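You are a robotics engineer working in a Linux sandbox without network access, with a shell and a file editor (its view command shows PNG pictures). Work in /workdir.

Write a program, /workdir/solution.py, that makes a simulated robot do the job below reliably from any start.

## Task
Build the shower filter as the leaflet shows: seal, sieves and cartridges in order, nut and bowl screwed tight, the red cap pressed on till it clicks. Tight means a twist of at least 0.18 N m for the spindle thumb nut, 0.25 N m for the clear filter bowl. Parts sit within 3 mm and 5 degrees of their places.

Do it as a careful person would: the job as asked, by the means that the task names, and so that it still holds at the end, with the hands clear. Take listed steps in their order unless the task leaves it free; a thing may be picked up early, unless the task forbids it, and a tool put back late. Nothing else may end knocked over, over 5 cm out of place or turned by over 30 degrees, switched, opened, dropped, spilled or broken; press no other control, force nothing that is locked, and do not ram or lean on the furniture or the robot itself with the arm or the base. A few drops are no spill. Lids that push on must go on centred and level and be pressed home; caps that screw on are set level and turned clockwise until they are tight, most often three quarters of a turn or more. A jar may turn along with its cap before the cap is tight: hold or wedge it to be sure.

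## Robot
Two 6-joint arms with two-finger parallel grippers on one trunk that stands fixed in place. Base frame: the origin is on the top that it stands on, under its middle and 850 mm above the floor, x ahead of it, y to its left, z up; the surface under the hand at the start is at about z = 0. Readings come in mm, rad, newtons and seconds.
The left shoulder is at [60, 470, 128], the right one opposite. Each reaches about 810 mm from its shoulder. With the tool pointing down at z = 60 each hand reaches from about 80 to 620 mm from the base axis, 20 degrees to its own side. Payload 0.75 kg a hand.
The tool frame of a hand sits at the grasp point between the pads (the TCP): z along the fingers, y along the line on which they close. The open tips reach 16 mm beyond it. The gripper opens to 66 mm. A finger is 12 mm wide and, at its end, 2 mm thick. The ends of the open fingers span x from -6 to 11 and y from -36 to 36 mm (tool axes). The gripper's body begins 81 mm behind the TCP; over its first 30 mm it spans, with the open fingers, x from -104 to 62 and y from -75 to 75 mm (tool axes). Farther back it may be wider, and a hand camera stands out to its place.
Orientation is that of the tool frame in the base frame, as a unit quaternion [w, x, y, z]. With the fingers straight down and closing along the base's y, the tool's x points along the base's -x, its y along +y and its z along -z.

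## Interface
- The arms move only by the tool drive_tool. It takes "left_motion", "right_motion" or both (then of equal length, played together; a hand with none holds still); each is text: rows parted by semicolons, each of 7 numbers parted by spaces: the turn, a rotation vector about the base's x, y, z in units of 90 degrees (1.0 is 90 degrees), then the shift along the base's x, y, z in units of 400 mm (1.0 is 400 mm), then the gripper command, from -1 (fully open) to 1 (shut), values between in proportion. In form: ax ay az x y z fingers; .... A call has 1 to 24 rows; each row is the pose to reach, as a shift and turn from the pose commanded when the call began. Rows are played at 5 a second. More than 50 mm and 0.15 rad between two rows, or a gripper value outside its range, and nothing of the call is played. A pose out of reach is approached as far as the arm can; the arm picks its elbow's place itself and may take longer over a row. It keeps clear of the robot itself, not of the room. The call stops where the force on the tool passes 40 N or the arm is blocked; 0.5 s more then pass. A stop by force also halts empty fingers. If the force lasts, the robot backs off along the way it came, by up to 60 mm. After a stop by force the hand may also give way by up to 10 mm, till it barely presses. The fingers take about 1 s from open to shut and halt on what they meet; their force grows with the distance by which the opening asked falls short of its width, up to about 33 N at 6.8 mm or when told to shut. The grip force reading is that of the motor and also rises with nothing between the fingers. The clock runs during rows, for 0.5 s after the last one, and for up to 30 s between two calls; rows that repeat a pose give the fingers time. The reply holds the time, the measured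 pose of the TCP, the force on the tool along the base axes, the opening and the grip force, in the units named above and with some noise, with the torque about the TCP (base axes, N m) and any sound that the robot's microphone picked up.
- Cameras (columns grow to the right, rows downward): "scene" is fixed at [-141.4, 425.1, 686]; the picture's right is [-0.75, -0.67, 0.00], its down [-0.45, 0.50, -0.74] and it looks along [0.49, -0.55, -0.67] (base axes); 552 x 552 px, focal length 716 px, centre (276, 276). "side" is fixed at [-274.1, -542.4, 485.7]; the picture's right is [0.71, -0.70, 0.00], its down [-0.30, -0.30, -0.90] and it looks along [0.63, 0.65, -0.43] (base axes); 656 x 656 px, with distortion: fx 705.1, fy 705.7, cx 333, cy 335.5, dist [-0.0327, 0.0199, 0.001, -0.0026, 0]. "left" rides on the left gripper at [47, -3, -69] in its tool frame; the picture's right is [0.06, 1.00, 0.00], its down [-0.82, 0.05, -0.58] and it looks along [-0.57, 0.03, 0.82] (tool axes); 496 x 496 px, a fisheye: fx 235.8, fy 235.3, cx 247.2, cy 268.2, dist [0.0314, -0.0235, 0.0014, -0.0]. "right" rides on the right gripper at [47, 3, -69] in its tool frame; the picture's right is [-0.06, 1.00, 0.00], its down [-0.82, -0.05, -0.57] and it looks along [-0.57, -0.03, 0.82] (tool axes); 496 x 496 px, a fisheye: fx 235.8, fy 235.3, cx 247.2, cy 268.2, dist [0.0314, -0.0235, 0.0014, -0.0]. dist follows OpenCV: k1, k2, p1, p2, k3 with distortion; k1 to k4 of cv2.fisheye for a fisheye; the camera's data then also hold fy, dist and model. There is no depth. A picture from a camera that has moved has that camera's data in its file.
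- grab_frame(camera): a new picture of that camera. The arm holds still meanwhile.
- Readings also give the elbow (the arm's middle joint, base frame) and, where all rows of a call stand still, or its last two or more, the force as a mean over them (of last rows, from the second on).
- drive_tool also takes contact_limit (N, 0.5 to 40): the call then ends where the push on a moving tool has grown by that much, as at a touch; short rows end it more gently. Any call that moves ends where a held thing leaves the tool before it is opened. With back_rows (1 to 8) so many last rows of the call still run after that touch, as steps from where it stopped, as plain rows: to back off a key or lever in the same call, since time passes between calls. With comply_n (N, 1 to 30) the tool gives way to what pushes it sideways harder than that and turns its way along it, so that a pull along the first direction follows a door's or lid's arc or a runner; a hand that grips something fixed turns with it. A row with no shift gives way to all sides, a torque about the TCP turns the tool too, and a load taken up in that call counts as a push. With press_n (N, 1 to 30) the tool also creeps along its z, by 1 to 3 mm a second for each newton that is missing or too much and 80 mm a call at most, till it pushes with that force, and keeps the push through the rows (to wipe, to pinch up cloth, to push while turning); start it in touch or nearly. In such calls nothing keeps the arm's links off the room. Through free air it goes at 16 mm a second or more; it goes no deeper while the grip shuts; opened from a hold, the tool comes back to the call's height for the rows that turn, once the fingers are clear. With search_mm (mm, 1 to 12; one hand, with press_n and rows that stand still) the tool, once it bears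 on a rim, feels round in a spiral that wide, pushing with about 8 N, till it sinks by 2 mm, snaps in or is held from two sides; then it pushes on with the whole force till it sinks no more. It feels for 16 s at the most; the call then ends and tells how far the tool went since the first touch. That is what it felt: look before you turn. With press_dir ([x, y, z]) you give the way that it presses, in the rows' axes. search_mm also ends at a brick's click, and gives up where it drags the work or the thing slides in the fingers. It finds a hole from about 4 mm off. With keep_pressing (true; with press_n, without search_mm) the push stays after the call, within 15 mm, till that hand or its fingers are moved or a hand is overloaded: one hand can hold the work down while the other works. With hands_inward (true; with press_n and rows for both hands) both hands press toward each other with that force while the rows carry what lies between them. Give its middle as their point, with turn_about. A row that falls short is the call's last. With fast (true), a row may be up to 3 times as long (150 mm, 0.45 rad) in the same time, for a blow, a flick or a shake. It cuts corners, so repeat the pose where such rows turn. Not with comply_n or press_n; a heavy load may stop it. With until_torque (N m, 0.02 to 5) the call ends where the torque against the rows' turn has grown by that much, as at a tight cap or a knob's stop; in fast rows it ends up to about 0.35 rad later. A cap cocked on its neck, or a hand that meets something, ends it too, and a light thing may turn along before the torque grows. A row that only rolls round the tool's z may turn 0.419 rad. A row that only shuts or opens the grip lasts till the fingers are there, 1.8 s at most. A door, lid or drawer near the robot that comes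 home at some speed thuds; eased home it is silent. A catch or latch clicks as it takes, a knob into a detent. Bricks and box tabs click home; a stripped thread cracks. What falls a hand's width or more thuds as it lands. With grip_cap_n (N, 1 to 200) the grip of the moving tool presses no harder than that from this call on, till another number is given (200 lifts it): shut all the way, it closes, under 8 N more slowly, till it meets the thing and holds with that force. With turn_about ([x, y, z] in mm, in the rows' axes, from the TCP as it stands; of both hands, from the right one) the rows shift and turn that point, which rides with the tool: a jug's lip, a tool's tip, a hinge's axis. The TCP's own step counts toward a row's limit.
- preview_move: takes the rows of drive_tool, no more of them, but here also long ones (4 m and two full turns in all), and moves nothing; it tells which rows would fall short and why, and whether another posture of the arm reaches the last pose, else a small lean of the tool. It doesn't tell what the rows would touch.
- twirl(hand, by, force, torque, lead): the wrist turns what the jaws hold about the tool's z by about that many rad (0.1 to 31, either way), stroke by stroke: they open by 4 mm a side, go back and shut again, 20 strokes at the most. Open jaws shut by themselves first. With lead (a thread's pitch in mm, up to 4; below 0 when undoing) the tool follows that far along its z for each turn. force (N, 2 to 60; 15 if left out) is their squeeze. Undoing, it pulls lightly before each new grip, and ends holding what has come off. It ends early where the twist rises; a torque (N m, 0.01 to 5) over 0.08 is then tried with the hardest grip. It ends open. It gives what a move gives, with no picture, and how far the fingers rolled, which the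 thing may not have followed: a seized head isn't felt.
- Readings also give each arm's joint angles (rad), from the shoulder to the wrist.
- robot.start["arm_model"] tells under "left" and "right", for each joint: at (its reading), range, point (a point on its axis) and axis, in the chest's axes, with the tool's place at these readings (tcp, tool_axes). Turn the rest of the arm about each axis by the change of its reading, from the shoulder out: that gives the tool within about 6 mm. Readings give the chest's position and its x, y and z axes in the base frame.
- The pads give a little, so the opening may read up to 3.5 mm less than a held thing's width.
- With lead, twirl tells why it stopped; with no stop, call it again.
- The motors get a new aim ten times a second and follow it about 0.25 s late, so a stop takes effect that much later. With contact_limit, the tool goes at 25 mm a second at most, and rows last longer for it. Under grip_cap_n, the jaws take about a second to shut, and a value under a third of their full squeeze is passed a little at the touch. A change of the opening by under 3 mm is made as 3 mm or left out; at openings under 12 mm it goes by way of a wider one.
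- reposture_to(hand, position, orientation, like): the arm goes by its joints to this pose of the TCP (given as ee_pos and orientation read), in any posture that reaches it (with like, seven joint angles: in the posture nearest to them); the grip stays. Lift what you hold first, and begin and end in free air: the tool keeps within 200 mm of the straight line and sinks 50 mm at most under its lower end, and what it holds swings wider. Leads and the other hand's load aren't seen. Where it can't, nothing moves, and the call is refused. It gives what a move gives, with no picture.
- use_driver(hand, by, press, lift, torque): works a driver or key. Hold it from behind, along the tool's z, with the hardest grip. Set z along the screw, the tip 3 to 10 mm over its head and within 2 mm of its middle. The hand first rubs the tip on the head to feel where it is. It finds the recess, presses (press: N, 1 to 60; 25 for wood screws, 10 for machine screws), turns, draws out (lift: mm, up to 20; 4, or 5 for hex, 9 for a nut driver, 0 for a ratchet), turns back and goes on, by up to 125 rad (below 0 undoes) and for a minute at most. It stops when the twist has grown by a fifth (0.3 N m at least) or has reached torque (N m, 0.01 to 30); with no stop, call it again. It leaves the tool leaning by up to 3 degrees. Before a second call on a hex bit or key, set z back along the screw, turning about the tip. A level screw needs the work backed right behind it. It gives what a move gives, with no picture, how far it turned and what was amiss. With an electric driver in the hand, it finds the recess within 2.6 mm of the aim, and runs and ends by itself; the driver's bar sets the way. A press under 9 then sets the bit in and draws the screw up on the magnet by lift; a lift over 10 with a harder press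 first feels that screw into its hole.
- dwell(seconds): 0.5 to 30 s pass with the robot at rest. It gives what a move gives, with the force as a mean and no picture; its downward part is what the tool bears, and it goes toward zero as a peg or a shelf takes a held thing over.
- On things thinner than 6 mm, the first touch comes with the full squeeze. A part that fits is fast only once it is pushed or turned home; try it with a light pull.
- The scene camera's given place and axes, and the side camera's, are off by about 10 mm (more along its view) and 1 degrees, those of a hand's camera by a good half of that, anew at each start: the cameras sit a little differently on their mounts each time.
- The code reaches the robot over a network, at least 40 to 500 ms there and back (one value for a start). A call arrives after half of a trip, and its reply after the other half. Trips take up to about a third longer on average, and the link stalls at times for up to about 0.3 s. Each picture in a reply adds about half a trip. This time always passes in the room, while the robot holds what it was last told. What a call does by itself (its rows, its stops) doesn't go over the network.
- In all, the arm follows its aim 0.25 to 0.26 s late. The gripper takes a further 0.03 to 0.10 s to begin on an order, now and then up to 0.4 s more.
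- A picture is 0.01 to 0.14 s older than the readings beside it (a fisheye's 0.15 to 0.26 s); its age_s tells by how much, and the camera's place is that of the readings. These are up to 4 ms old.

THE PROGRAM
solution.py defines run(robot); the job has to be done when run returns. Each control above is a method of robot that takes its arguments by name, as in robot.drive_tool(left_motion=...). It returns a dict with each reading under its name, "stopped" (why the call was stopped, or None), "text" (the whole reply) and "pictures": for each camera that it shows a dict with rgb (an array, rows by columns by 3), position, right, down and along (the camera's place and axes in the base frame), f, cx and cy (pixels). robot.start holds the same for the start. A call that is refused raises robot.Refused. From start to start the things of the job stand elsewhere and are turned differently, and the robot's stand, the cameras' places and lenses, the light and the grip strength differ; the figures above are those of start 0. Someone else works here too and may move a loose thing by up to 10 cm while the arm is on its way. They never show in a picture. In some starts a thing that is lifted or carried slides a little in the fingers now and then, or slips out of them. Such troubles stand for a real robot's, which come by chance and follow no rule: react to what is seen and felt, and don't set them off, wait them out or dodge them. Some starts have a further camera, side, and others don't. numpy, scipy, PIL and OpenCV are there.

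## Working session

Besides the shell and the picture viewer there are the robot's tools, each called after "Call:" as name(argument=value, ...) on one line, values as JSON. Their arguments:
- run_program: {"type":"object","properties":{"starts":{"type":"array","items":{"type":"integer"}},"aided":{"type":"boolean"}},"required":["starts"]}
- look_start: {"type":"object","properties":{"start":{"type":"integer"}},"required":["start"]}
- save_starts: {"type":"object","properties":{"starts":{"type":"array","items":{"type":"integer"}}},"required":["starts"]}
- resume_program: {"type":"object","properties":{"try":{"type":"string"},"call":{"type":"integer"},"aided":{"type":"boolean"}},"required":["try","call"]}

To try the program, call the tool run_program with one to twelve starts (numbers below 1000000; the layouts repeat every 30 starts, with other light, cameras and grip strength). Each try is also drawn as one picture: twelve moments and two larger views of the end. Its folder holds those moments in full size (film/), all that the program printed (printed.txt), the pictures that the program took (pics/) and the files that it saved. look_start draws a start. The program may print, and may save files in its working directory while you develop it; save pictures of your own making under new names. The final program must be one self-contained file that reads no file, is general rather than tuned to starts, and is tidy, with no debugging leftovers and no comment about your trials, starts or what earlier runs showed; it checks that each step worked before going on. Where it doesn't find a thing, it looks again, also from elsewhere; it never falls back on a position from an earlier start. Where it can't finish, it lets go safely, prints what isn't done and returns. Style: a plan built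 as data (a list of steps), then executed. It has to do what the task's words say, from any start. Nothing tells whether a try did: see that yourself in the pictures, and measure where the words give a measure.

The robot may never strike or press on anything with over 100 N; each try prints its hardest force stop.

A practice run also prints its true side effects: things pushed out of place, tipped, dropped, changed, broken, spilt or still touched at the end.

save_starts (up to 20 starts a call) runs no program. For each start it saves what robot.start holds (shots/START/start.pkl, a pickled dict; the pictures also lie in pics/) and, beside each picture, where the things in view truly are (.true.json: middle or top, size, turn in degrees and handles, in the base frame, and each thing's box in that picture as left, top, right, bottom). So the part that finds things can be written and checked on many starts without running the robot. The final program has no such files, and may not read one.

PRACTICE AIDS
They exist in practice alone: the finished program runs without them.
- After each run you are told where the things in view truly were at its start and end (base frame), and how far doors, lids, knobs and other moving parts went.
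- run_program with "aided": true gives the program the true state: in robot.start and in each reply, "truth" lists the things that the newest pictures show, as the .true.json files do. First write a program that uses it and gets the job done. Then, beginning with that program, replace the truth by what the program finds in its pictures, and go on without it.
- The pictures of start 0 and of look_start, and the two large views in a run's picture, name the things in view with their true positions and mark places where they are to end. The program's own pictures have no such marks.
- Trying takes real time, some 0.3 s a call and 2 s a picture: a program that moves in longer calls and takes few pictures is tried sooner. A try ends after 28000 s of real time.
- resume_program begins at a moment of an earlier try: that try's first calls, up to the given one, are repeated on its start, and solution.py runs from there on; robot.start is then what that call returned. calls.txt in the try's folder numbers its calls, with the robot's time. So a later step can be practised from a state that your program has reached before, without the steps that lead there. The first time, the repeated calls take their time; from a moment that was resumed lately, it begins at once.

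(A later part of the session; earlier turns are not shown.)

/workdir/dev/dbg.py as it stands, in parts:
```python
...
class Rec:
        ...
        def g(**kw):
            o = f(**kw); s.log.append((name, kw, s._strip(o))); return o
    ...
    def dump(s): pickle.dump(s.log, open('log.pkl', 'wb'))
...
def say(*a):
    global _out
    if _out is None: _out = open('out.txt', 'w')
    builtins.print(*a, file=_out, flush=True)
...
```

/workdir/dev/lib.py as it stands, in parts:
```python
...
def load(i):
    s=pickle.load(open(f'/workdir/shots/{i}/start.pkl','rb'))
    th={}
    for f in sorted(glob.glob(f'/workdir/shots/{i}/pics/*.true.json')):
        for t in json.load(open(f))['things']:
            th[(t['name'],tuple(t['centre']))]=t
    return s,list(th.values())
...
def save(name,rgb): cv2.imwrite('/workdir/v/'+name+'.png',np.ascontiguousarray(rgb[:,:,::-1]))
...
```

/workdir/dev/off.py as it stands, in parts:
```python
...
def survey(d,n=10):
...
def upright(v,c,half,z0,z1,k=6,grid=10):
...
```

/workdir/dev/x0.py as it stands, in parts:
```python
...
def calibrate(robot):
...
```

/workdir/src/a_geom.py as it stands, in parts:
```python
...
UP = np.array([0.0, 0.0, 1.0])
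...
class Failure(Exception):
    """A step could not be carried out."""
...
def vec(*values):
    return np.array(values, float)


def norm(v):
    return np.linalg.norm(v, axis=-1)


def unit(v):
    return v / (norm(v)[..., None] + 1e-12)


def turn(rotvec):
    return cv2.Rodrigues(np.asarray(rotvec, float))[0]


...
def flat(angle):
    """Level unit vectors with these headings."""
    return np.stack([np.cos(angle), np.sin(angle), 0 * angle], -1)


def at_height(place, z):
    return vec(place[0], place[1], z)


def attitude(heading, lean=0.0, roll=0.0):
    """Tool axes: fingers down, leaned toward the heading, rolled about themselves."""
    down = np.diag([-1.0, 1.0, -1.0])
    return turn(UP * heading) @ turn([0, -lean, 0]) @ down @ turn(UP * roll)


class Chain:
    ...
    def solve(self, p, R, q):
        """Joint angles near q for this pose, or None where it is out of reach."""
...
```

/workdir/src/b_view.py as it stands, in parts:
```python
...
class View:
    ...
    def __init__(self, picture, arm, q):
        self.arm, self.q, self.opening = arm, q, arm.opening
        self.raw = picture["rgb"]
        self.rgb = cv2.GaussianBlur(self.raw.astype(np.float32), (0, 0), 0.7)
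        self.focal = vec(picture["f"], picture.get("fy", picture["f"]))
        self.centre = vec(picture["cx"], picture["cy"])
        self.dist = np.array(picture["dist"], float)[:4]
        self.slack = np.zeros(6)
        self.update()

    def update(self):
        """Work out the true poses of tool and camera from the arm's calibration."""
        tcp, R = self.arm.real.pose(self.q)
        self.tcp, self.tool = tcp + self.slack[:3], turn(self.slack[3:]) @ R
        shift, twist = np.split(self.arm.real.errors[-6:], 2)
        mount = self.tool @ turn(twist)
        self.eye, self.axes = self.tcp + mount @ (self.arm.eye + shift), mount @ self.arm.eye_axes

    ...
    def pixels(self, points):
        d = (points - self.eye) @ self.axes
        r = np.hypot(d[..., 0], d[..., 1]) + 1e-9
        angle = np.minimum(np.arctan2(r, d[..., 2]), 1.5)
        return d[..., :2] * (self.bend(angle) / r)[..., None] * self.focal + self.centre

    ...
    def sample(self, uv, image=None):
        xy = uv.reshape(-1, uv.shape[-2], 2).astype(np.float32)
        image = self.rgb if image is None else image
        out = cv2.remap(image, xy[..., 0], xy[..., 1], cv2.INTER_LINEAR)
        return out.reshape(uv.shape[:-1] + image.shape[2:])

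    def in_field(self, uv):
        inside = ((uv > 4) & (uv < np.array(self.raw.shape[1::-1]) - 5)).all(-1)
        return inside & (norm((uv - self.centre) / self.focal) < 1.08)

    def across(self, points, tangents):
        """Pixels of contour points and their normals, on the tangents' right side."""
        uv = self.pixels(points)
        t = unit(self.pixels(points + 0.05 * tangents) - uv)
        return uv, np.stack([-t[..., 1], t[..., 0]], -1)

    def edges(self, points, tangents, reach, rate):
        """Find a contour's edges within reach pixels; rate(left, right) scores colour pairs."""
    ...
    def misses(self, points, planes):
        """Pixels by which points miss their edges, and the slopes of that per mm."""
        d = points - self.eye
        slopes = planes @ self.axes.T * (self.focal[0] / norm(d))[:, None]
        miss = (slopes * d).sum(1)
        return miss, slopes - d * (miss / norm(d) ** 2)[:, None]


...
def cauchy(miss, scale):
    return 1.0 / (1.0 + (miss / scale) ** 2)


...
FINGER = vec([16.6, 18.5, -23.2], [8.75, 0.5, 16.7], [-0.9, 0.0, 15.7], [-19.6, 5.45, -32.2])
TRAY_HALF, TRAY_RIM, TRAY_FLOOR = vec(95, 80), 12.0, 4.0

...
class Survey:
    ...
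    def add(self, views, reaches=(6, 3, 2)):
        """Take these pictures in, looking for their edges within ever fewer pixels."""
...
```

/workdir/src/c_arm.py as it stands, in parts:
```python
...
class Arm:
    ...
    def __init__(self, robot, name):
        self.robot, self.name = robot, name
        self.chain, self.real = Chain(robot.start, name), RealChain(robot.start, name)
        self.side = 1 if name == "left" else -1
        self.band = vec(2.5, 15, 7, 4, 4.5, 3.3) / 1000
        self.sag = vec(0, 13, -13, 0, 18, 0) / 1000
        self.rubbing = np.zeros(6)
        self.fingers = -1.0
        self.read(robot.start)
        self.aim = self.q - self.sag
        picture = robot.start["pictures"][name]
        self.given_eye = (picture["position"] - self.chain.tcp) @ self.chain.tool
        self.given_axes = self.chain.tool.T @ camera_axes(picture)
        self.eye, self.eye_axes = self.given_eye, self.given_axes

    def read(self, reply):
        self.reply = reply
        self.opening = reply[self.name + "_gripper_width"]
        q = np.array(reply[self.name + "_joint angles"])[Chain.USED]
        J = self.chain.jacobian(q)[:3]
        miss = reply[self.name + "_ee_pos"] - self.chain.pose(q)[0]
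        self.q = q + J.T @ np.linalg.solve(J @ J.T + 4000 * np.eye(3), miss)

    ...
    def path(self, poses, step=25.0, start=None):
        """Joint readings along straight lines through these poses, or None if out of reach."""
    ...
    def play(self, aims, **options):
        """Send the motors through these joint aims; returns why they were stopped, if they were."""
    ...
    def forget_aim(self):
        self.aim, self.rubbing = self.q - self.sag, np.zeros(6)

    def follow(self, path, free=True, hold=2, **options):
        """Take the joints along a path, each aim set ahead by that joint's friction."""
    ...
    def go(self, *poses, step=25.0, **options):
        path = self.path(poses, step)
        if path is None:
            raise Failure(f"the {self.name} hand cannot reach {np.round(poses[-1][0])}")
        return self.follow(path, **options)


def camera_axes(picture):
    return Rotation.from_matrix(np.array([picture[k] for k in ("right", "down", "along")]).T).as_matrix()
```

```bash
cd /workdir && tail -17 runs/010_start3/out.txt | cut -c1-100; cat > /tmp/t.py <<'E'
import sys,time; sys.path.insert(0,'/workdir/dev')
from off import *
st,A,V,L,S,tomap=survey('runs/010_start3')
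T={t['name']:tomap(t['centre']) for t in st['truth']}
W=V[10:]; print(len(W))
u=lambda i,n,z0,z1,k=6,half=33: upright(W[i],T[n],half,z0,z1,k=k)[0]
r1=np.hstack([u(1,'sieve disc',-20,40),u(3,'white floss cartridge',-20,40),u(5,'black carbon cartridge',-20,40),u(7,'seal ring',-20,40),u(8,'spindle thumb nut',-20,40)])
r2=np.hstack([u(9,'clear filter bowl',-10,150),u(10,'clear filter bowl',-10,150),u(12,'clear filter bowl',-10,150),np.vstack([u(9,'spindle thumb nut',-10,30,12,16.5 and 16),u(15,'red vent cap',-10,30,12,16)]),np.vstack([u(12,'clear filter bowl',110,150,12,17),u(11,'clear filter bowl',110,150,12,17)])])
save('m',np.vstack([r1,r2[:,:r1.shape[1]]]))
E
python3 /tmp/t.py
```

```text
left [342.6 129.   90. ] [-2.4  4.9 -4.5] None 102 [ 0.1  0.1 -0.2]
left [342.6 129.   60. ] [-1.1  0.1  0.6] None 95 [0.1 0.6 0. ]
left [270.5  98.2  90. ] [ 0.6 -3.2 -3. ] None 105 [-0.2 -0.2 -0.1]
left [270.5  98.2  60. ] [-1.4  0.5  3.2] None 87 [ 0. -0. -0.]
left [270.9 220.2  90. ] [ 1.2 -1.1  2.1] None 163 [-0.   0.   0.3]
left [270.9 220.2  60. ] [-1.3  1.8 -1.3] None 123 [-0.  -0.2 -0.2]
right [ 270.2 -301.8  160. ] [-2.4 -0.6 -0.6] None 214 [-0.6  0.1 -0.2]
right [ 270.2 -301.8   60. ] [-1.  -0.8  0.9] None 98 [-0.  -0.1 -0.4]
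right [ 245.5 -211.8   60. ] [-1.  -3.  -3.4] None 83 [-0.1  0.  -0.2]
right [ 225.5 -211.8   35. ] [-0.1 -3.8  0. ] None 53 [ 0.  -0.5 -0.1]
right [ 276.1 -250.6  120. ] [0.3 5.9 2.5] None 158 [-0.   0.1  0.1]
right [ 293.6 -241.   170. ] [ 1.4  0.5 -2.2] None 182 [ 0.4  0.1 -0.2]
right [ 337.5 -217.   170. ] [-0.9  0.4 -0.1] None 114 [ 0.3 -0.2 -0.2]
right [ 337.5 -217.   170. ] [ 1.7  1.5 -2.4] None 150 [0.1 0.1 0. ]
right [ 329.  -327.3  170. ] [ 1.3 -1.6  5.4] None 160 [ 0.3 -0.3 -0.3]
right [ 334.4 -318.9   45. ] [-3.4 -1.8 -6.3] None 72 [ 0.2  0.2 -0.1]
right [ 329.  -327.3  170. ] [ 0.1 -0.3  2.2] None 144 [ 0.1 -0.3 -0.3]
17
```

View /workdir/v/m.png

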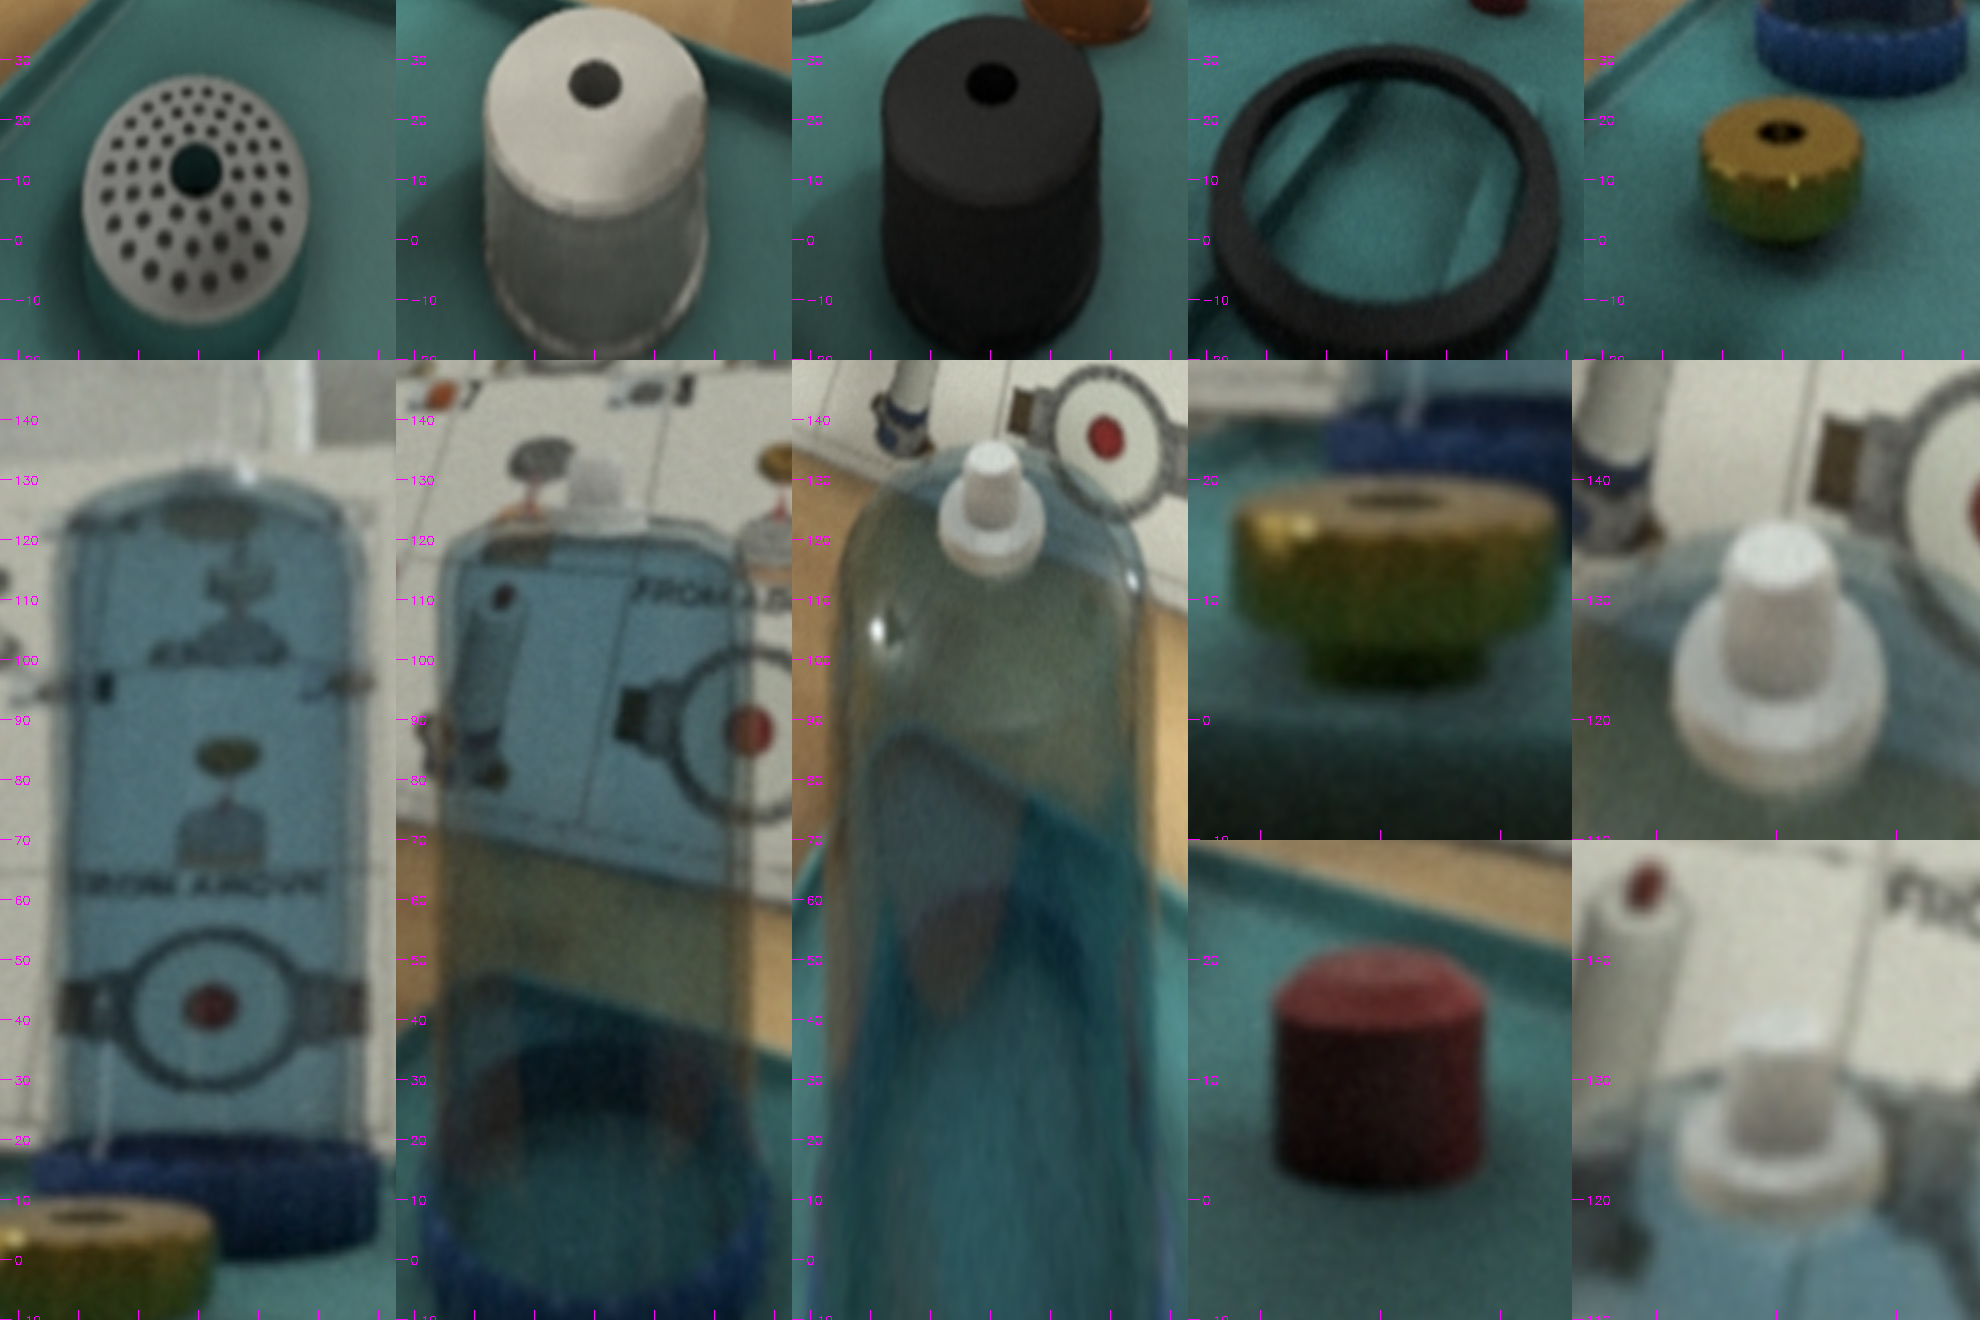

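```bash
cd /workdir && cat > src/d_shape.py <<'E'


# ---------------------------------------------------------------- round things

class Shape:
    """A round thing's visible lines: rims (radius, height, face) and walls (radius, low, high).

    A rim's face is 1 where it bounds a top, -1 an underside; 0 shows its near half only.
    """

    def __init__(self, radius, height, rims, walls=()):
        self.radius, self.height, self.rims, self.walls = radius, height, rims, walls

    def outline(self, foot, axis, eye):
        """Points and tangents in runs of four, and the number of the line that each lies on."""
        up = (eye - foot) @ axis
        away = max(norm(eye - foot - up * axis), 1e-3)
        front = (eye - foot - up * axis) / away
        side = np.cross(axis, front)
        points, tangents, lines = [], [], []
        for k, (radius, height, face) in enumerate(self.rims):
            count = 4 * int(np.clip(radius * 0.8, 4, 16))
            whole = face * (up - height) * radius > 0.8 * away
            span = np.pi if whole else 0.85 * np.arccos(min(radius / away, 1))
            count = count if whole else 4 * (count // 8)
            angle = span * ((np.arange(count) + 0.5) / count * 2 - 1)[:, None]
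            points.append(foot + height * axis + radius * (np.cos(angle) * front + np.sin(angle) * side))
            tangents.append(np.cos(angle) * side - np.sin(angle) * front)
            lines += [k] * count
        for k, (radius, low, high) in enumerate(self.walls, len(self.rims)):
            if away > 1.5 * radius:
                heights = np.linspace(low, high, 4 * int(np.clip((high - low) / 8, 1, 8)))[:, None]
                inward = radius / away
                for sign in (1, -1):
                    out = inward * front + sign * np.sqrt(1 - inward ** 2) * side
                    points.append(foot + heights * axis + radius * out)
                    tangents.append(np.tile(sign * axis, (len(heights), 1)))
                    lines += [k] * len(heights)
        return np.vstack(points), np.vstack(tangents), np.array(lines)


def colour_step(a, b):
    return norm(a - b) / np.sqrt((a + b).sum(-1) + 60) * 25


def outline_scores(view, shape, foot, axis, shifts):
    """How well a shape's outline shows in a picture, for each of these shifts."""
    points, tangents, _ = shape.outline(foot, axis, view.eye)
    normal = view.across(points, tangents)[1]
    uv = view.pixels(points + shifts[:, None])
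    seen = view.in_field(uv) & ~view.hidden(uv)
    a, b = (view.sample(uv + k * normal).reshape(len(uv), -1, 4, 3).mean(2) for k in (-1.2, 1.2))
    step = colour_step(a, b) * seen.reshape(len(uv), -1, 4).all(2)
    return (step / (step + 25)).mean(1)


def search(views, shape, foot, axis, reach, step):
    """The place within reach (per axis) where the shape's outline shows best."""
    ticks = [np.arange(-(r // step), r // step + 1) * step for r in reach]
    shifts = np.stack(np.meshgrid(*ticks), -1).reshape(-1, 3)
    scores = sum(outline_scores(view, shape, foot, axis, shifts) for view in views)
    return foot + shifts[scores.argmax()]


def fit(views, shape, foot, axis, spread, reaches=(3, 2, 1.5, 1.5)):
    """Fit a shape to its edges: its foot, its axis and the share of its outline that agrees.

    spread is how far the shift and the turn may be off along the base's axes.
    """
    prior, change = np.diag(np.asarray(spread, float) ** -2.0), np.zeros(6)
    for reach in reaches:
        place, along = foot + change[:3], turn(change[3:]) @ axis
        H, b, agree = prior.copy(), prior @ change, []
        for view in views:
            points, tangents, _ = shape.outline(place, along, view.eye)
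            uv = view.pixels(points)
            seen = view.in_field(uv) & ~view.hidden(uv)
            planes, score, _ = view.edges(points, tangents, reach, colour_step)
            miss, slopes = view.misses(points, planes)
            weight = seen * score ** 2 / (score ** 2 + 20 ** 2) * cauchy(miss, reach / 3) / 0.7 ** 2
            J = np.hstack([slopes, np.cross(points - place, slopes)])
            H, b = H + J.T * weight @ J, b + J.T @ (weight * miss)
            agree += list(((score > 6) & (np.abs(miss) < 0.8))[seen])
        change -= np.linalg.solve(H, b)
    return foot + change[:3], turn(change[3:]) @ axis, np.sum(agree) / max(len(agree), 12)


HEAD = Shape(31, 142, [(30.5, 30, 1), (21, 44, 1), (3.2, 142, 1)], [(3.9, 56, 140)])
SEAL = Shape(27.5, 5, [(27.5, 5, 1), (22, 5, 1), (27.5, 0, 0)])
SIEVE = Shape(18, 8, [(17.7, 8, 1), (4.5, 8, 1), (18, 0, 0)], [(18, 1, 7)])
CARTRIDGE = Shape(18, 22, [(17.7, 22, 1), (4.5, 22, 1), (18, 0, 0)], [(18, 2, 20)])
NUT = Shape(13.5, 14, [(13, 14, 1), (4, 14, 1), (13, 4, 0)], [(13.4, 5, 13)])
BOWL = Shape(27, 130, [(27, 0, 0), (27, 14, 0), (9, 120, 1), (4.4, 130, 1)], [(27, 1, 13), (25, 20, 105), (4.7, 123, 129)])
CAP = Shape(9, 16, [(9, 14, 1), (9, 0, 0)], [(9, 1, 13)])
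E
python3 - <<'E'
b=open('/workdir/src/b_view.py').read()
b=b.replace('''    def across(self, points''','''    def hidden(self, uv):
        """Whether these pixels lie on the hand's own fingers, or at their edges."""
        if self.fingers is None:
            self.fingers = np.zeros(self.raw.shape[:2], np.float32)
            corners = np.vstack([FINGER, FINGER_BACK]) + vec(0, self.opening / 2, 0)
            ring = np.vstack([np.linspace(a, b, 8) for a, b in zip(corners, np.roll(corners, -1, 0))])
            for sign in (1, -1):
                outline = self.pixels(self.tcp + (ring * vec(1, sign, 1)) @ self.tool.T)
                cv2.fillPoly(self.fingers, [np.round(outline).astype(np.int32)], 1.0)
            self.fingers = cv2.dilate(self.fingers, np.ones((5, 5)))
        return self.sample(np.atleast_2d(uv), self.fingers) > 0.5

    def across(self, points''')
b=b.replace("        self.slack = np.zeros(6)\n        self.update()","        self.slack, self.fingers = np.zeros(6), None\n        self.update()")
b=b.replace("TRAY_HALF, TRAY_RIM","FINGER_BACK = vec([-30, 10, -65], [0, 60, -65], [22, 40, -55])\nTRAY_HALF, TRAY_RIM")
open('/workdir/src/b_view.py','w').write(b)
E
cat >> dev/off.py <<'E'
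def dims(items,shape,iters=4):
    "items: list of (views, foot); fit xy of each and every line's radius and height"
    import copy; sh=copy.deepcopy(shape); sh.rims=[list(r) for r in sh.rims]; sh.walls=[list(w) for w in sh.walls]
    nl=len(sh.rims)+len(sh.walls); n=2*nl+2*len(items); feet=[f.copy() for _,f in items]
    for reach in (3,2,2,1.5,1.5,1.5):
        H=np.eye(n)*.5; b=np.zeros(n); st=[[] for _ in range(nl)]
        for i,(vs,_) in enumerate(items):
            for v in vs:
                P,Tn,ln=sh.outline(feet[i],UP,v.eye); uv=v.pixels(P); seen=v.in_field(uv)&~v.hidden(uv)
                pl,sc,_=v.edges(P,Tn,reach,colour_step); m,g=v.misses(P,pl); w=seen*sc**2/(sc**2+400)*cauchy(m,reach/3)/.5
                J=np.zeros((len(P),n)); r=np.arange(len(P)); J[r,2*ln]=(g*unit((P-feet[i])*[1,1,0])).sum(1); J[r,2*ln+1]=g[:,2]; J[:,2*nl+2*i:2*nl+2*i+2]=g[:,:2]
                H+=J.T*w@J; b+=J.T@(w*m)
                for k in range(nl): st[k]+=list(((sc>6)&(abs(m)<.8))[seen&(ln==k)])
        d=-np.linalg.solve(H,b)
        for k,r in enumerate(sh.rims): r[0]+=d[2*k]; r[1]+=d[2*k+1]
        for k,r in enumerate(sh.walls,len(sh.rims)): r[0]+=d[2*k]
        for i in range(len(items)): feet[i][:2]+=d[2*nl+2*i:2*nl+2*i+2]
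    print(' rims',np.array(sh.rims).round(2).tolist(),'walls',np.array(sh.walls).round(2).tolist(),'agree',[round(float(np.mean(s)),2) if s else None for s in st])
    return sh,feet
E
cat > /tmp/t.py <<'E'
import sys,time; sys.path.insert(0,'/workdir/dev')
from off import *
R=[survey(d) for d in ('runs/009_start0','runs/009_start7','runs/010_start3')]
for n,sh,z,far in (('filter head',HEAD,0,220),('seal ring',SEAL,11,220),('sieve disc',SIEVE,4,200),('white floss cartridge',CARTRIDGE,4,200),('black carbon cartridge',CARTRIDGE,4,200),('orange bead cartridge',CARTRIDGE,4,200),('spindle thumb nut',NUT,4,220),('clear filter bowl',BOWL,4,200),('red vent cap',CAP,4,230)):
    items=[]
    for st,A,V,L,S,tomap in R:
        for t in st['truth']:
            if t['name']!=n: continue
            f=at_height(tomap(t['centre']),z); c=f+UP*sh.height/2
            vs=[v for v in V if norm(v.eye-c)<far and v.in_field(v.pixels(c))]
            if not vs: continue
            f2=search(vs,sh,f,UP,(5,5,0),1.); f3,ax,q=fit(vs,sh,f2,UP,[3,3,.01,1e-4,1e-4,1e-4])
            per=[fit([v],sh,f3,UP,[3,3,.01,1e-4,1e-4,1e-4])[0]-f3 for v in vs]
            print(n,len(vs),(f3-f)[:2],round(q,2),'per view',np.std(per,0)[:2],np.abs(per).max().round(2)); items.append((vs,f3))
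    dims(items,sh)
E
python3 /tmp/t.py
```

```text
filter head 11 [-0.17  0.95] 0.48 per view [0.34 1.11] 3.0
filter head 13 [0.25 0.26] 0.48 per view [0.27 0.95] 2.47
filter head 1 [-3.49  7.16] 0.4 per view [0. 0.] 0.52
 rims [[30.53, 31.24, 1.0], [20.85, 44.66, 1.0], [3.23, 141.89, 1.0]] walls [[3.8, 56.0, 140.0]] agree [0.48, 0.42, 0.48, 0.65]
seal ring 9 [-0.28 -0.21] 0.57 per view [0.37 0.4 ] 0.94
 rims [[27.54, 4.78, 1.0], [22.67, 4.8, 1.0], [27.63, 0.41, 0.0]] walls [] agree [0.75, 0.65, 0.79]
sieve disc 4 [0.02 0.41] 0.64 per view [0.18 0.31] 0.62
sieve disc 4 [0.13 0.02] 0.7 per view [0.08 0.27] 0.48
 rims [[18.09, 7.86, 1.0], [4.14, 7.87, 1.0], [18.42, 0.51, 0.0]] walls [[17.85, 1.0, 7.0]] agree [0.74, 0.8, 0.81, 0.56]
white floss cartridge 4 [-0.12 -0.07] 0.53 per view [0.12 0.25] 0.34
 rims [[18.22, 21.46, 1.0], [4.19, 22.09, 1.0], [17.46, 0.41, 0.0]] walls [[17.94, 2.0, 20.0]] agree [0.94, 1.0, 0.39, 0.77]
black carbon cartridge 2 [ 0.09 -0.15] 0.57 per view [0.01 0.3 ] 0.51
 rims [[17.81, 21.84, 1.0], [4.14, 22.7, 1.0], [17.82, 1.76, 0.0]] walls [[17.58, 2.0, 20.0]] agree [0.87, 1.0, 0.98, 0.94]
orange bead cartridge 4 [-0.1   0.06] 0.64 per view [0.07 0.39] 0.72
 rims [[17.97, 21.66, 1.0], [4.28, 22.18, 1.0], [18.14, 1.44, 0.0]] walls [[17.67, 2.0, 20.0]] agree [0.9, 0.95, 0.87, 0.75]
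spindle thumb nut 1 [-0.19  0.14] 0.69 per view [0. 0.] 0.01
spindle thumb nut 1 [-0.43  0.35] 0.63 per view [0. 0.] 0.02
spindle thumb nut 6 [-0.25  0.11] 0.49 per view [0.4  0.53] 1.43
 rims [[13.09, 13.62, 1.0], [3.58, 13.96, 1.0], [12.18, 4.49, 0.0]] walls [[12.94, 5.0, 13.0]] agree [0.74, 0.96, 0.54, 0.45]
clear filter bowl 3 [ 0.59 -0.18] 0.48 per view [0.22 0.18] 0.44
clear filter bowl 9 [ 0.46 -0.34] 0.4 per view [0.57 0.54] 1.41
 rims [[27.59, 0.77, 0.0], [26.83, 15.56, 0.0], [8.98, 121.13, 1.0], [4.06, 130.13, 1.0]] walls [[27.56, 1.0, 13.0], [25.82, 20.0, 105.0], [4.67, 123.0, 129.0]] agree [0.76, 0.64, 0.46, 0.62, 0.3, 0.64, 0.5]
red vent cap 9 [0.23 0.05] 0.55 per view [0.94 0.6 ] 1.49
 rims [[8.97, 12.74, 1.0], [8.54, 0.31, 0.0]] walls [[8.58, 1.0, 13.0]] agree [0.81, 0.92, 0.89]
```

```bash
cd /workdir && python3 - <<'E'
d=open('src/d_shape.py').read()
d=d[:d.index('HEAD = Shape')]+'''HEAD = Shape(31, 142, [(30.5, 31.3, 1), (20.8, 44.7, 1), (3.2, 142, 1)], [(3.8, 56, 140)])
SEAL = Shape(27.5, 5, [(27.5, 4.8, 1), (22.7, 4.8, 1), (27.5, 0.3, 0)])
SIEVE = Shape(18, 8, [(18, 7.8, 1), (4.2, 8, 1), (18, 0.3, 0)], [(17.9, 1, 7)])
CARTRIDGE = Shape(18, 22, [(18, 21.6, 1), (4.2, 22.2, 1), (17.9, 1, 0)], [(17.8, 2, 20)])
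NUT = Shape(13.2, 14, [(13.1, 13.7, 1), (3.6, 14, 1), (12.4, 4.4, 0)], [(13, 5, 13)])
BOWL = Shape(26, 130, [(27.4, 0.6, 0), (27, 15.4, 0), (9, 121, 1), (4.1, 130, 1)],
             [(27.4, 1, 13), (25.8, 20, 105), (4.7, 123, 129)])
CAP = Shape(8.8, 16, [(8.9, 12.8, 1), (8.6, 0.3, 0)], [(8.7, 1, 12)])
'''
open('src/d_shape.py','w').write(d)
c=open('src/c_arm.py').read()
c=c.replace('''

def camera_axes''','''
    def settle(self, p, R, tolerance=0.35, run_up=8.0):
        """Come to a pose precisely, from above and with every joint sliding as it arrives."""
        goal, above = self.real.solve(p, R, self.q), self.real.solve(p + UP * run_up, R, self.q)
        if goal is None or above is None:
            raise Failure(f"the {self.name} hand cannot reach {np.round(p)}")
        back = np.sign(above - goal) * np.maximum(np.abs(above - goal), 0.011)
        for _ in range(5):
            self.follow([goal + back * share for share in (1, 1, 0.8, 0.6, 0.4, 0.2, 0)])
            miss = self.pose()[0] - p
            if norm(miss[:2]) < tolerance and abs(miss[2]) < 3 * tolerance:
                break

    def set_fingers(self, opening, force=None):
        self.fingers = float(np.clip(1 - opening / 33, -1, 1))
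        self.play([self.aim] * 3, **({} if force is None else {"grip_cap_n": force}))

    def force(self):
        return np.array(self.reply[self.name + "_contact_force"])

    def radial(self, place):
        """The heading from the arm's foot to a place."""
        return np.arctan2(*(place - self.chain.points[0])[1::-1])


def camera_axes''')
c=c.replace("        self.rubbing = np.zeros(6)\n","").replace("self.aim, self.rubbing = self.q - self.sag, np.zeros(6)","self.aim = self.q - self.sag")
open('src/c_arm.py','w').write(c)
E
cat > dev/x1.py <<'E'

STANDING = [3, 3, 0.3, 1e-4, 1e-4, 1e-4]
LOOSE = [3, 3, 3, 0.08, 0.08, 0.08]
TIP = vec(8.7, 0, 16)
LEAN = 0.6

class Lab:
    def __init__(s, robot):
        s.robot = robot; s.A, s.S, s.tomap = calibrate(robot); s.L, s.R = s.A['left'], s.A['right']
        s.T = {}
        for t in robot.start['truth']: s.T[t['name'] + ('2' if t['name'] in s.T else '')] = at_height(s.tomap(t['centre']), t['foot_top_z'][0])
        s.head = s.T['filter head']; s.n = 0
    def look(s, a):
        v = a.look(); s.S.add([v]); s.truth = {}
        for t in s.robot.log[-1][2].get('truth', []): s.truth[t['name'] + ('2' if t['name'] in s.truth else '')] = t
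        return v
    def tr(s, *names):
        for n, t in s.truth.items():
            if any(k in n for k in names): say('   truth', n, t['centre'], t['size'], t['foot_top_z'], 'yaw', t['yaw'], 'tilt', t['tilt'])
    def st(s, a, tag, p=None):
        say(' ', len(s.robot.log) - 1, tag, a.pose()[0] - (0 if p is None else p), 'F', a.force(), 'M', np.array(a.reply[a.name + '_moment']) * 100, 'w', a.opening, a.reply[a.name + '_grip_force'], a.reply['stopped'], [l for l in a.reply['text'].split('\n') if 'sound' in l.lower()])
    def observe(s, a):
        h = 0.7 if a is s.R else a.radial(s.head) + 0.15
        p, R = a.pose(); q = at_height(s.head, 175) - flat(h) * 105
        a.go(*[(at_height(p, 190), R)] * int(p[2] < 165), (q, attitude(h, LEAN)))
    def pick(s, a, name, shape, R, point, force, gap=12, high=190):
        "point: where the foot is to be in tool axes"
        foot = s.T[name]; p0, R0 = a.pose()
        a.fingers = 1 - min(66, 2 * shape.radius + gap) / 33
        p = foot - R @ point
        a.go((at_height(p0, max(p0[2], high)), R0), (at_height(p, high), R), (p + UP * 40, R))
        v = s.look(a); f = search([v], shape, foot, UP, (5, 5, 0), 1.); foot, _, q = fit([v], shape, f, UP, STANDING); say('found', name, foot - s.T[name], q)
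        p = foot - R @ point
        a.settle(p + UP * 22, R, 0.7); a.go((p + UP * 8, R), step=5); s.st(a, 'pre', p); a.go((p, R), step=3); s.st(a, 'down', p)
        a.set_fingers(0, force); s.st(a, 'shut', p)
        p1, R1 = a.pose(); held = ((foot - p1) @ R1) * [1, 0, 1], UP @ R1
        a.go((p + UP * 15, R), step=5); a.go((p + UP * 60, R)); s.st(a, 'lifted', p)
        v = s.look(a); s.tr(name[:5]); return s.inhand(a, [v], shape, held)
    def inhand(s, a, views, shape, held):
        v = views[0]; f, ax, q = fit(views, shape, v.tcp + v.tool @ held[0], v.tool @ held[1], LOOSE, (5, 3, 2, 1.5, 1.5))
        new = (f - v.tcp) @ v.tool, ax @ v.tool
        say('  in hand', new[0], 'change', new[0] - held[0], (new[1] - held[1]) * 57.3, round(q, 2)); return new
    def align(s, a, o, shape, held, R, z, target=HEAD):
        def pose(z):
            Rn = turn(np.cross(R @ held[1], UP)) @ R; return at_height(s.head, z) - Rn @ held[0], Rn
        p, Rn = pose(max(z, 146) + 15); p0, R0 = a.pose(); a.go((at_height(p0, p[2]), R0), (p, Rn))
        for k in range(4):
            zz = z if k else max(z, 146) + 8
            a.settle(*pose(zz)); views = [s.look(a), s.look(o)]
            h = search(views, target, s.head, UP, (4, 4, 0), 1.) if k == 0 else s.head
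            h, _, q = fit(views, target, h, UP, STANDING); say('  head moved', h - s.head, round(q, 2)); s.head = h
            held = s.inhand(a, views, shape, held); v = views[0]
            off = v.tcp + v.tool @ held[0] - at_height(s.head, z); say('  off', off, 'tilt', v.tool @ held[1] * 57.3, 'slack', v.slack[:3])
            s.head = at_height(s.head, 0)
            if k and norm(off[:2]) < 0.6: break
        p, Rn = a.pose(); return p - off * [1, 1, 1], Rn, held
    def lower(s, a, p, R, z, stops):
        for zz in stops:
            q = p + UP * (zz - z); a.go((q, R), step=4); s.st(a, 'z=%.0f' % zz, q)
    def release(s, a, shape, R):
        a.set_fingers(min(66, 2 * shape.radius + 12)); s.st(a, 'open')
        p, R = a.pose(); back = -unit(R[:, 2] * [1, 1, 0])
        a.go((p + UP * 5, R), (p + UP * 40 + back * 30, R), step=8); v = s.look(a)
        return v
E
cat > dev/e8.py <<'E'
def run(robot):
    robot = Rec(robot)
    try:
        s = Lab(robot); L, R = s.L, s.R
        s.observe(L)
        Rm = attitude(0.2, LEAN)
        held = s.pick(R, 'seal ring', SEAL, Rm, TIP + (UP * 0.5 + flat(0.2)) @ Rm, 2.5)
        Rm = attitude(0.7, LEAN)
        p, Rn, held = s.align(R, L, SEAL, held, Rm, 150)
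        s.lower(R, p, Rn, 150, (125, 100, 75, 55)); s.look(R); s.look(L); s.tr('seal', 'head')
        s.lower(R, p, Rn, 150, (48, 44, 40, 36, 33)); s.look(R); s.look(L); s.tr('seal', 'head')
        s.release(R, SEAL, Rn); s.tr('seal', 'head')
        s.observe(R)
        z = 44.5
        for name, shape in (('sieve disc', SIEVE), ('white floss cartridge', CARTRIDGE)):
            h = L.radial(s.T[name]); Rm = attitude(h, LEAN)
            held = s.pick(L, name, shape, Rm, TIP + (-UP * 1.5 + flat(h)) @ Rm, 12)
            Rm = attitude(L.radial(s.head), LEAN)
            p, Rn, held = s.align(L, R, shape, held, Rm, 146)
            s.lower(L, p, Rn, 146, (141, 136, 128)); s.look(L); s.look(R); s.tr(name[:5], 'head')
            s.lower(L, p, Rn, 146, list(np.linspace(128, z + 8, 4)[1:]) + [z + 1]); s.look(R); s.tr(name[:5], 'head')
            s.release(L, shape, Rn); s.tr(name[:5], 'head', 'seal'); z += shape.height
    finally:
        robot.dump()
E
./mk dev/x0.py dev/x1.py dev/e8.py; python3 - <<'E'
import pickle
L=pickle.load(open('/workdir/runs/010_start3/log.pkl','rb')); print(L[5][2]['text'][:1500]); print(L[4][2]['text'][:1500])
E
```

```text
taken
t: 9.9
left_ee_pos: [298.5, 58.8, 198.5]
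left_orientation: [0.253, 0.48, 0.827, -0.148]
left_contact_force: [2.1, -5.4, 0.7]
left_mean force: [2.14, -5.15, 0.7]
left_moment: [0.14, 0.05, -0.02]
left_gripper_width: 65.9
left_grip_force: 0.1
left_joint angles: [1.042, 0.035, 0.0, 1.744, 0.012, 0.77, -0.016]
left_elbow: [94.9, 410.2, 426.1]
right_ee_pos: [197.9, -331.5, 266.0]
right_orientation: [0.002, -0.391, 0.92, 0.006]
right_contact_force: [1.5, 0.4, 0.4]
right_mean force: [1.53, 0.82, 0.57]
right_moment: [0.06, -0.04, 0.03]
right_gripper_width: 65.9
right_grip_force: 0.0
right_joint angles: [0.778, -0.536, 0.0, 1.943, 0.009, 1.728, -0.023]
right_elbow: [-13.2, -542.0, 416.2]
left joints allow a turn about the tool's z of: [2.967, -2.967]
chest position: [0.1, -0.1, 128.0]
chest axes: [[1.0, 0.0, 0.0], [0.0, 1.0, 0.0], [0.0, 0.0, 1.0]]
```

Call:
run_program(starts=[3], aided=true)

```text
start 3: the program ran to its end; ended at 393 s after 177 calls; force stops 8, the hardest at 46 N; side effects: none; picture: runs/011_start3/film.png
truly, at the start (base frame, mm): filter head middle [279.0, -63.0, 71.0], turned -94.0 degrees; seal ring middle [266.0, -301.0, 14.0], turned -90.0 degrees; sieve disc middle [337.0, 190.0, 8.0], turned -90.0 degrees; sieve disc middle [337.0, 130.0, 8.0], turned -90.0 degrees; white floss cartridge middle [265.0, 99.0, 15.0], turned -90.0 degrees; black carbon cartridge middle [265.0, 221.0, 15.0], turned -90.0 degrees; orange bead cartridge middle [265.0, 160.0, 15.0], turned -90.0 degrees; spindle thumb nut middle [261.0, -211.0, 11.0], turned -90.0 degrees; clear filter bowl middle [333.0, -216.0, 69.0], turned -90.0 degrees; red vent cap middle [341.0, -301.0, 12.0], turned -90.0 degrees; cartridge tray middle [300.0, 160.0, 6.0], turned -90.0 degrees; shower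 filter leaflet middle [550.0, -50.0, 133.0], turned -90.0 degrees; filter parts tray middle [301.0, -256.0, 6.0], turned -90.0 degrees
truly, at the end (base frame, mm): filter head middle [279.0, -59.0, 71.0], turned -94.0 degrees; seal ring middle [268.0, -298.0, 14.0], turned -91.0 degrees; sieve disc middle [279.0, -59.0, 48.0], turned -114.0 degrees; sieve disc middle [337.0, 130.0, 8.0], turned -90.0 degrees; white floss cartridge middle [279.0, -59.0, 63.0], turned -89.0 degrees; black carbon cartridge middle [265.0, 221.0, 15.0], turned -90.0 degrees; orange bead cartridge middle [265.0, 160.0, 15.0], turned -90.0 degrees; spindle thumb nut middle [259.0, -213.0, 11.0], turned -89.0 degrees; clear filter bowl middle [331.0, -217.0, 69.0], turned -89.0 degrees; red vent cap middle [340.0, -302.0, 12.0], turned -89.0 degrees; cartridge tray middle [300.0, 160.0, 6.0], turned -90.0 degrees; filter parts tray middle [300.0, -257.0, 6.0], turned -89.0 degrees; shower filter leaflet middle [550.0, -50.0, 133.0], turned -90.0 degrees
```

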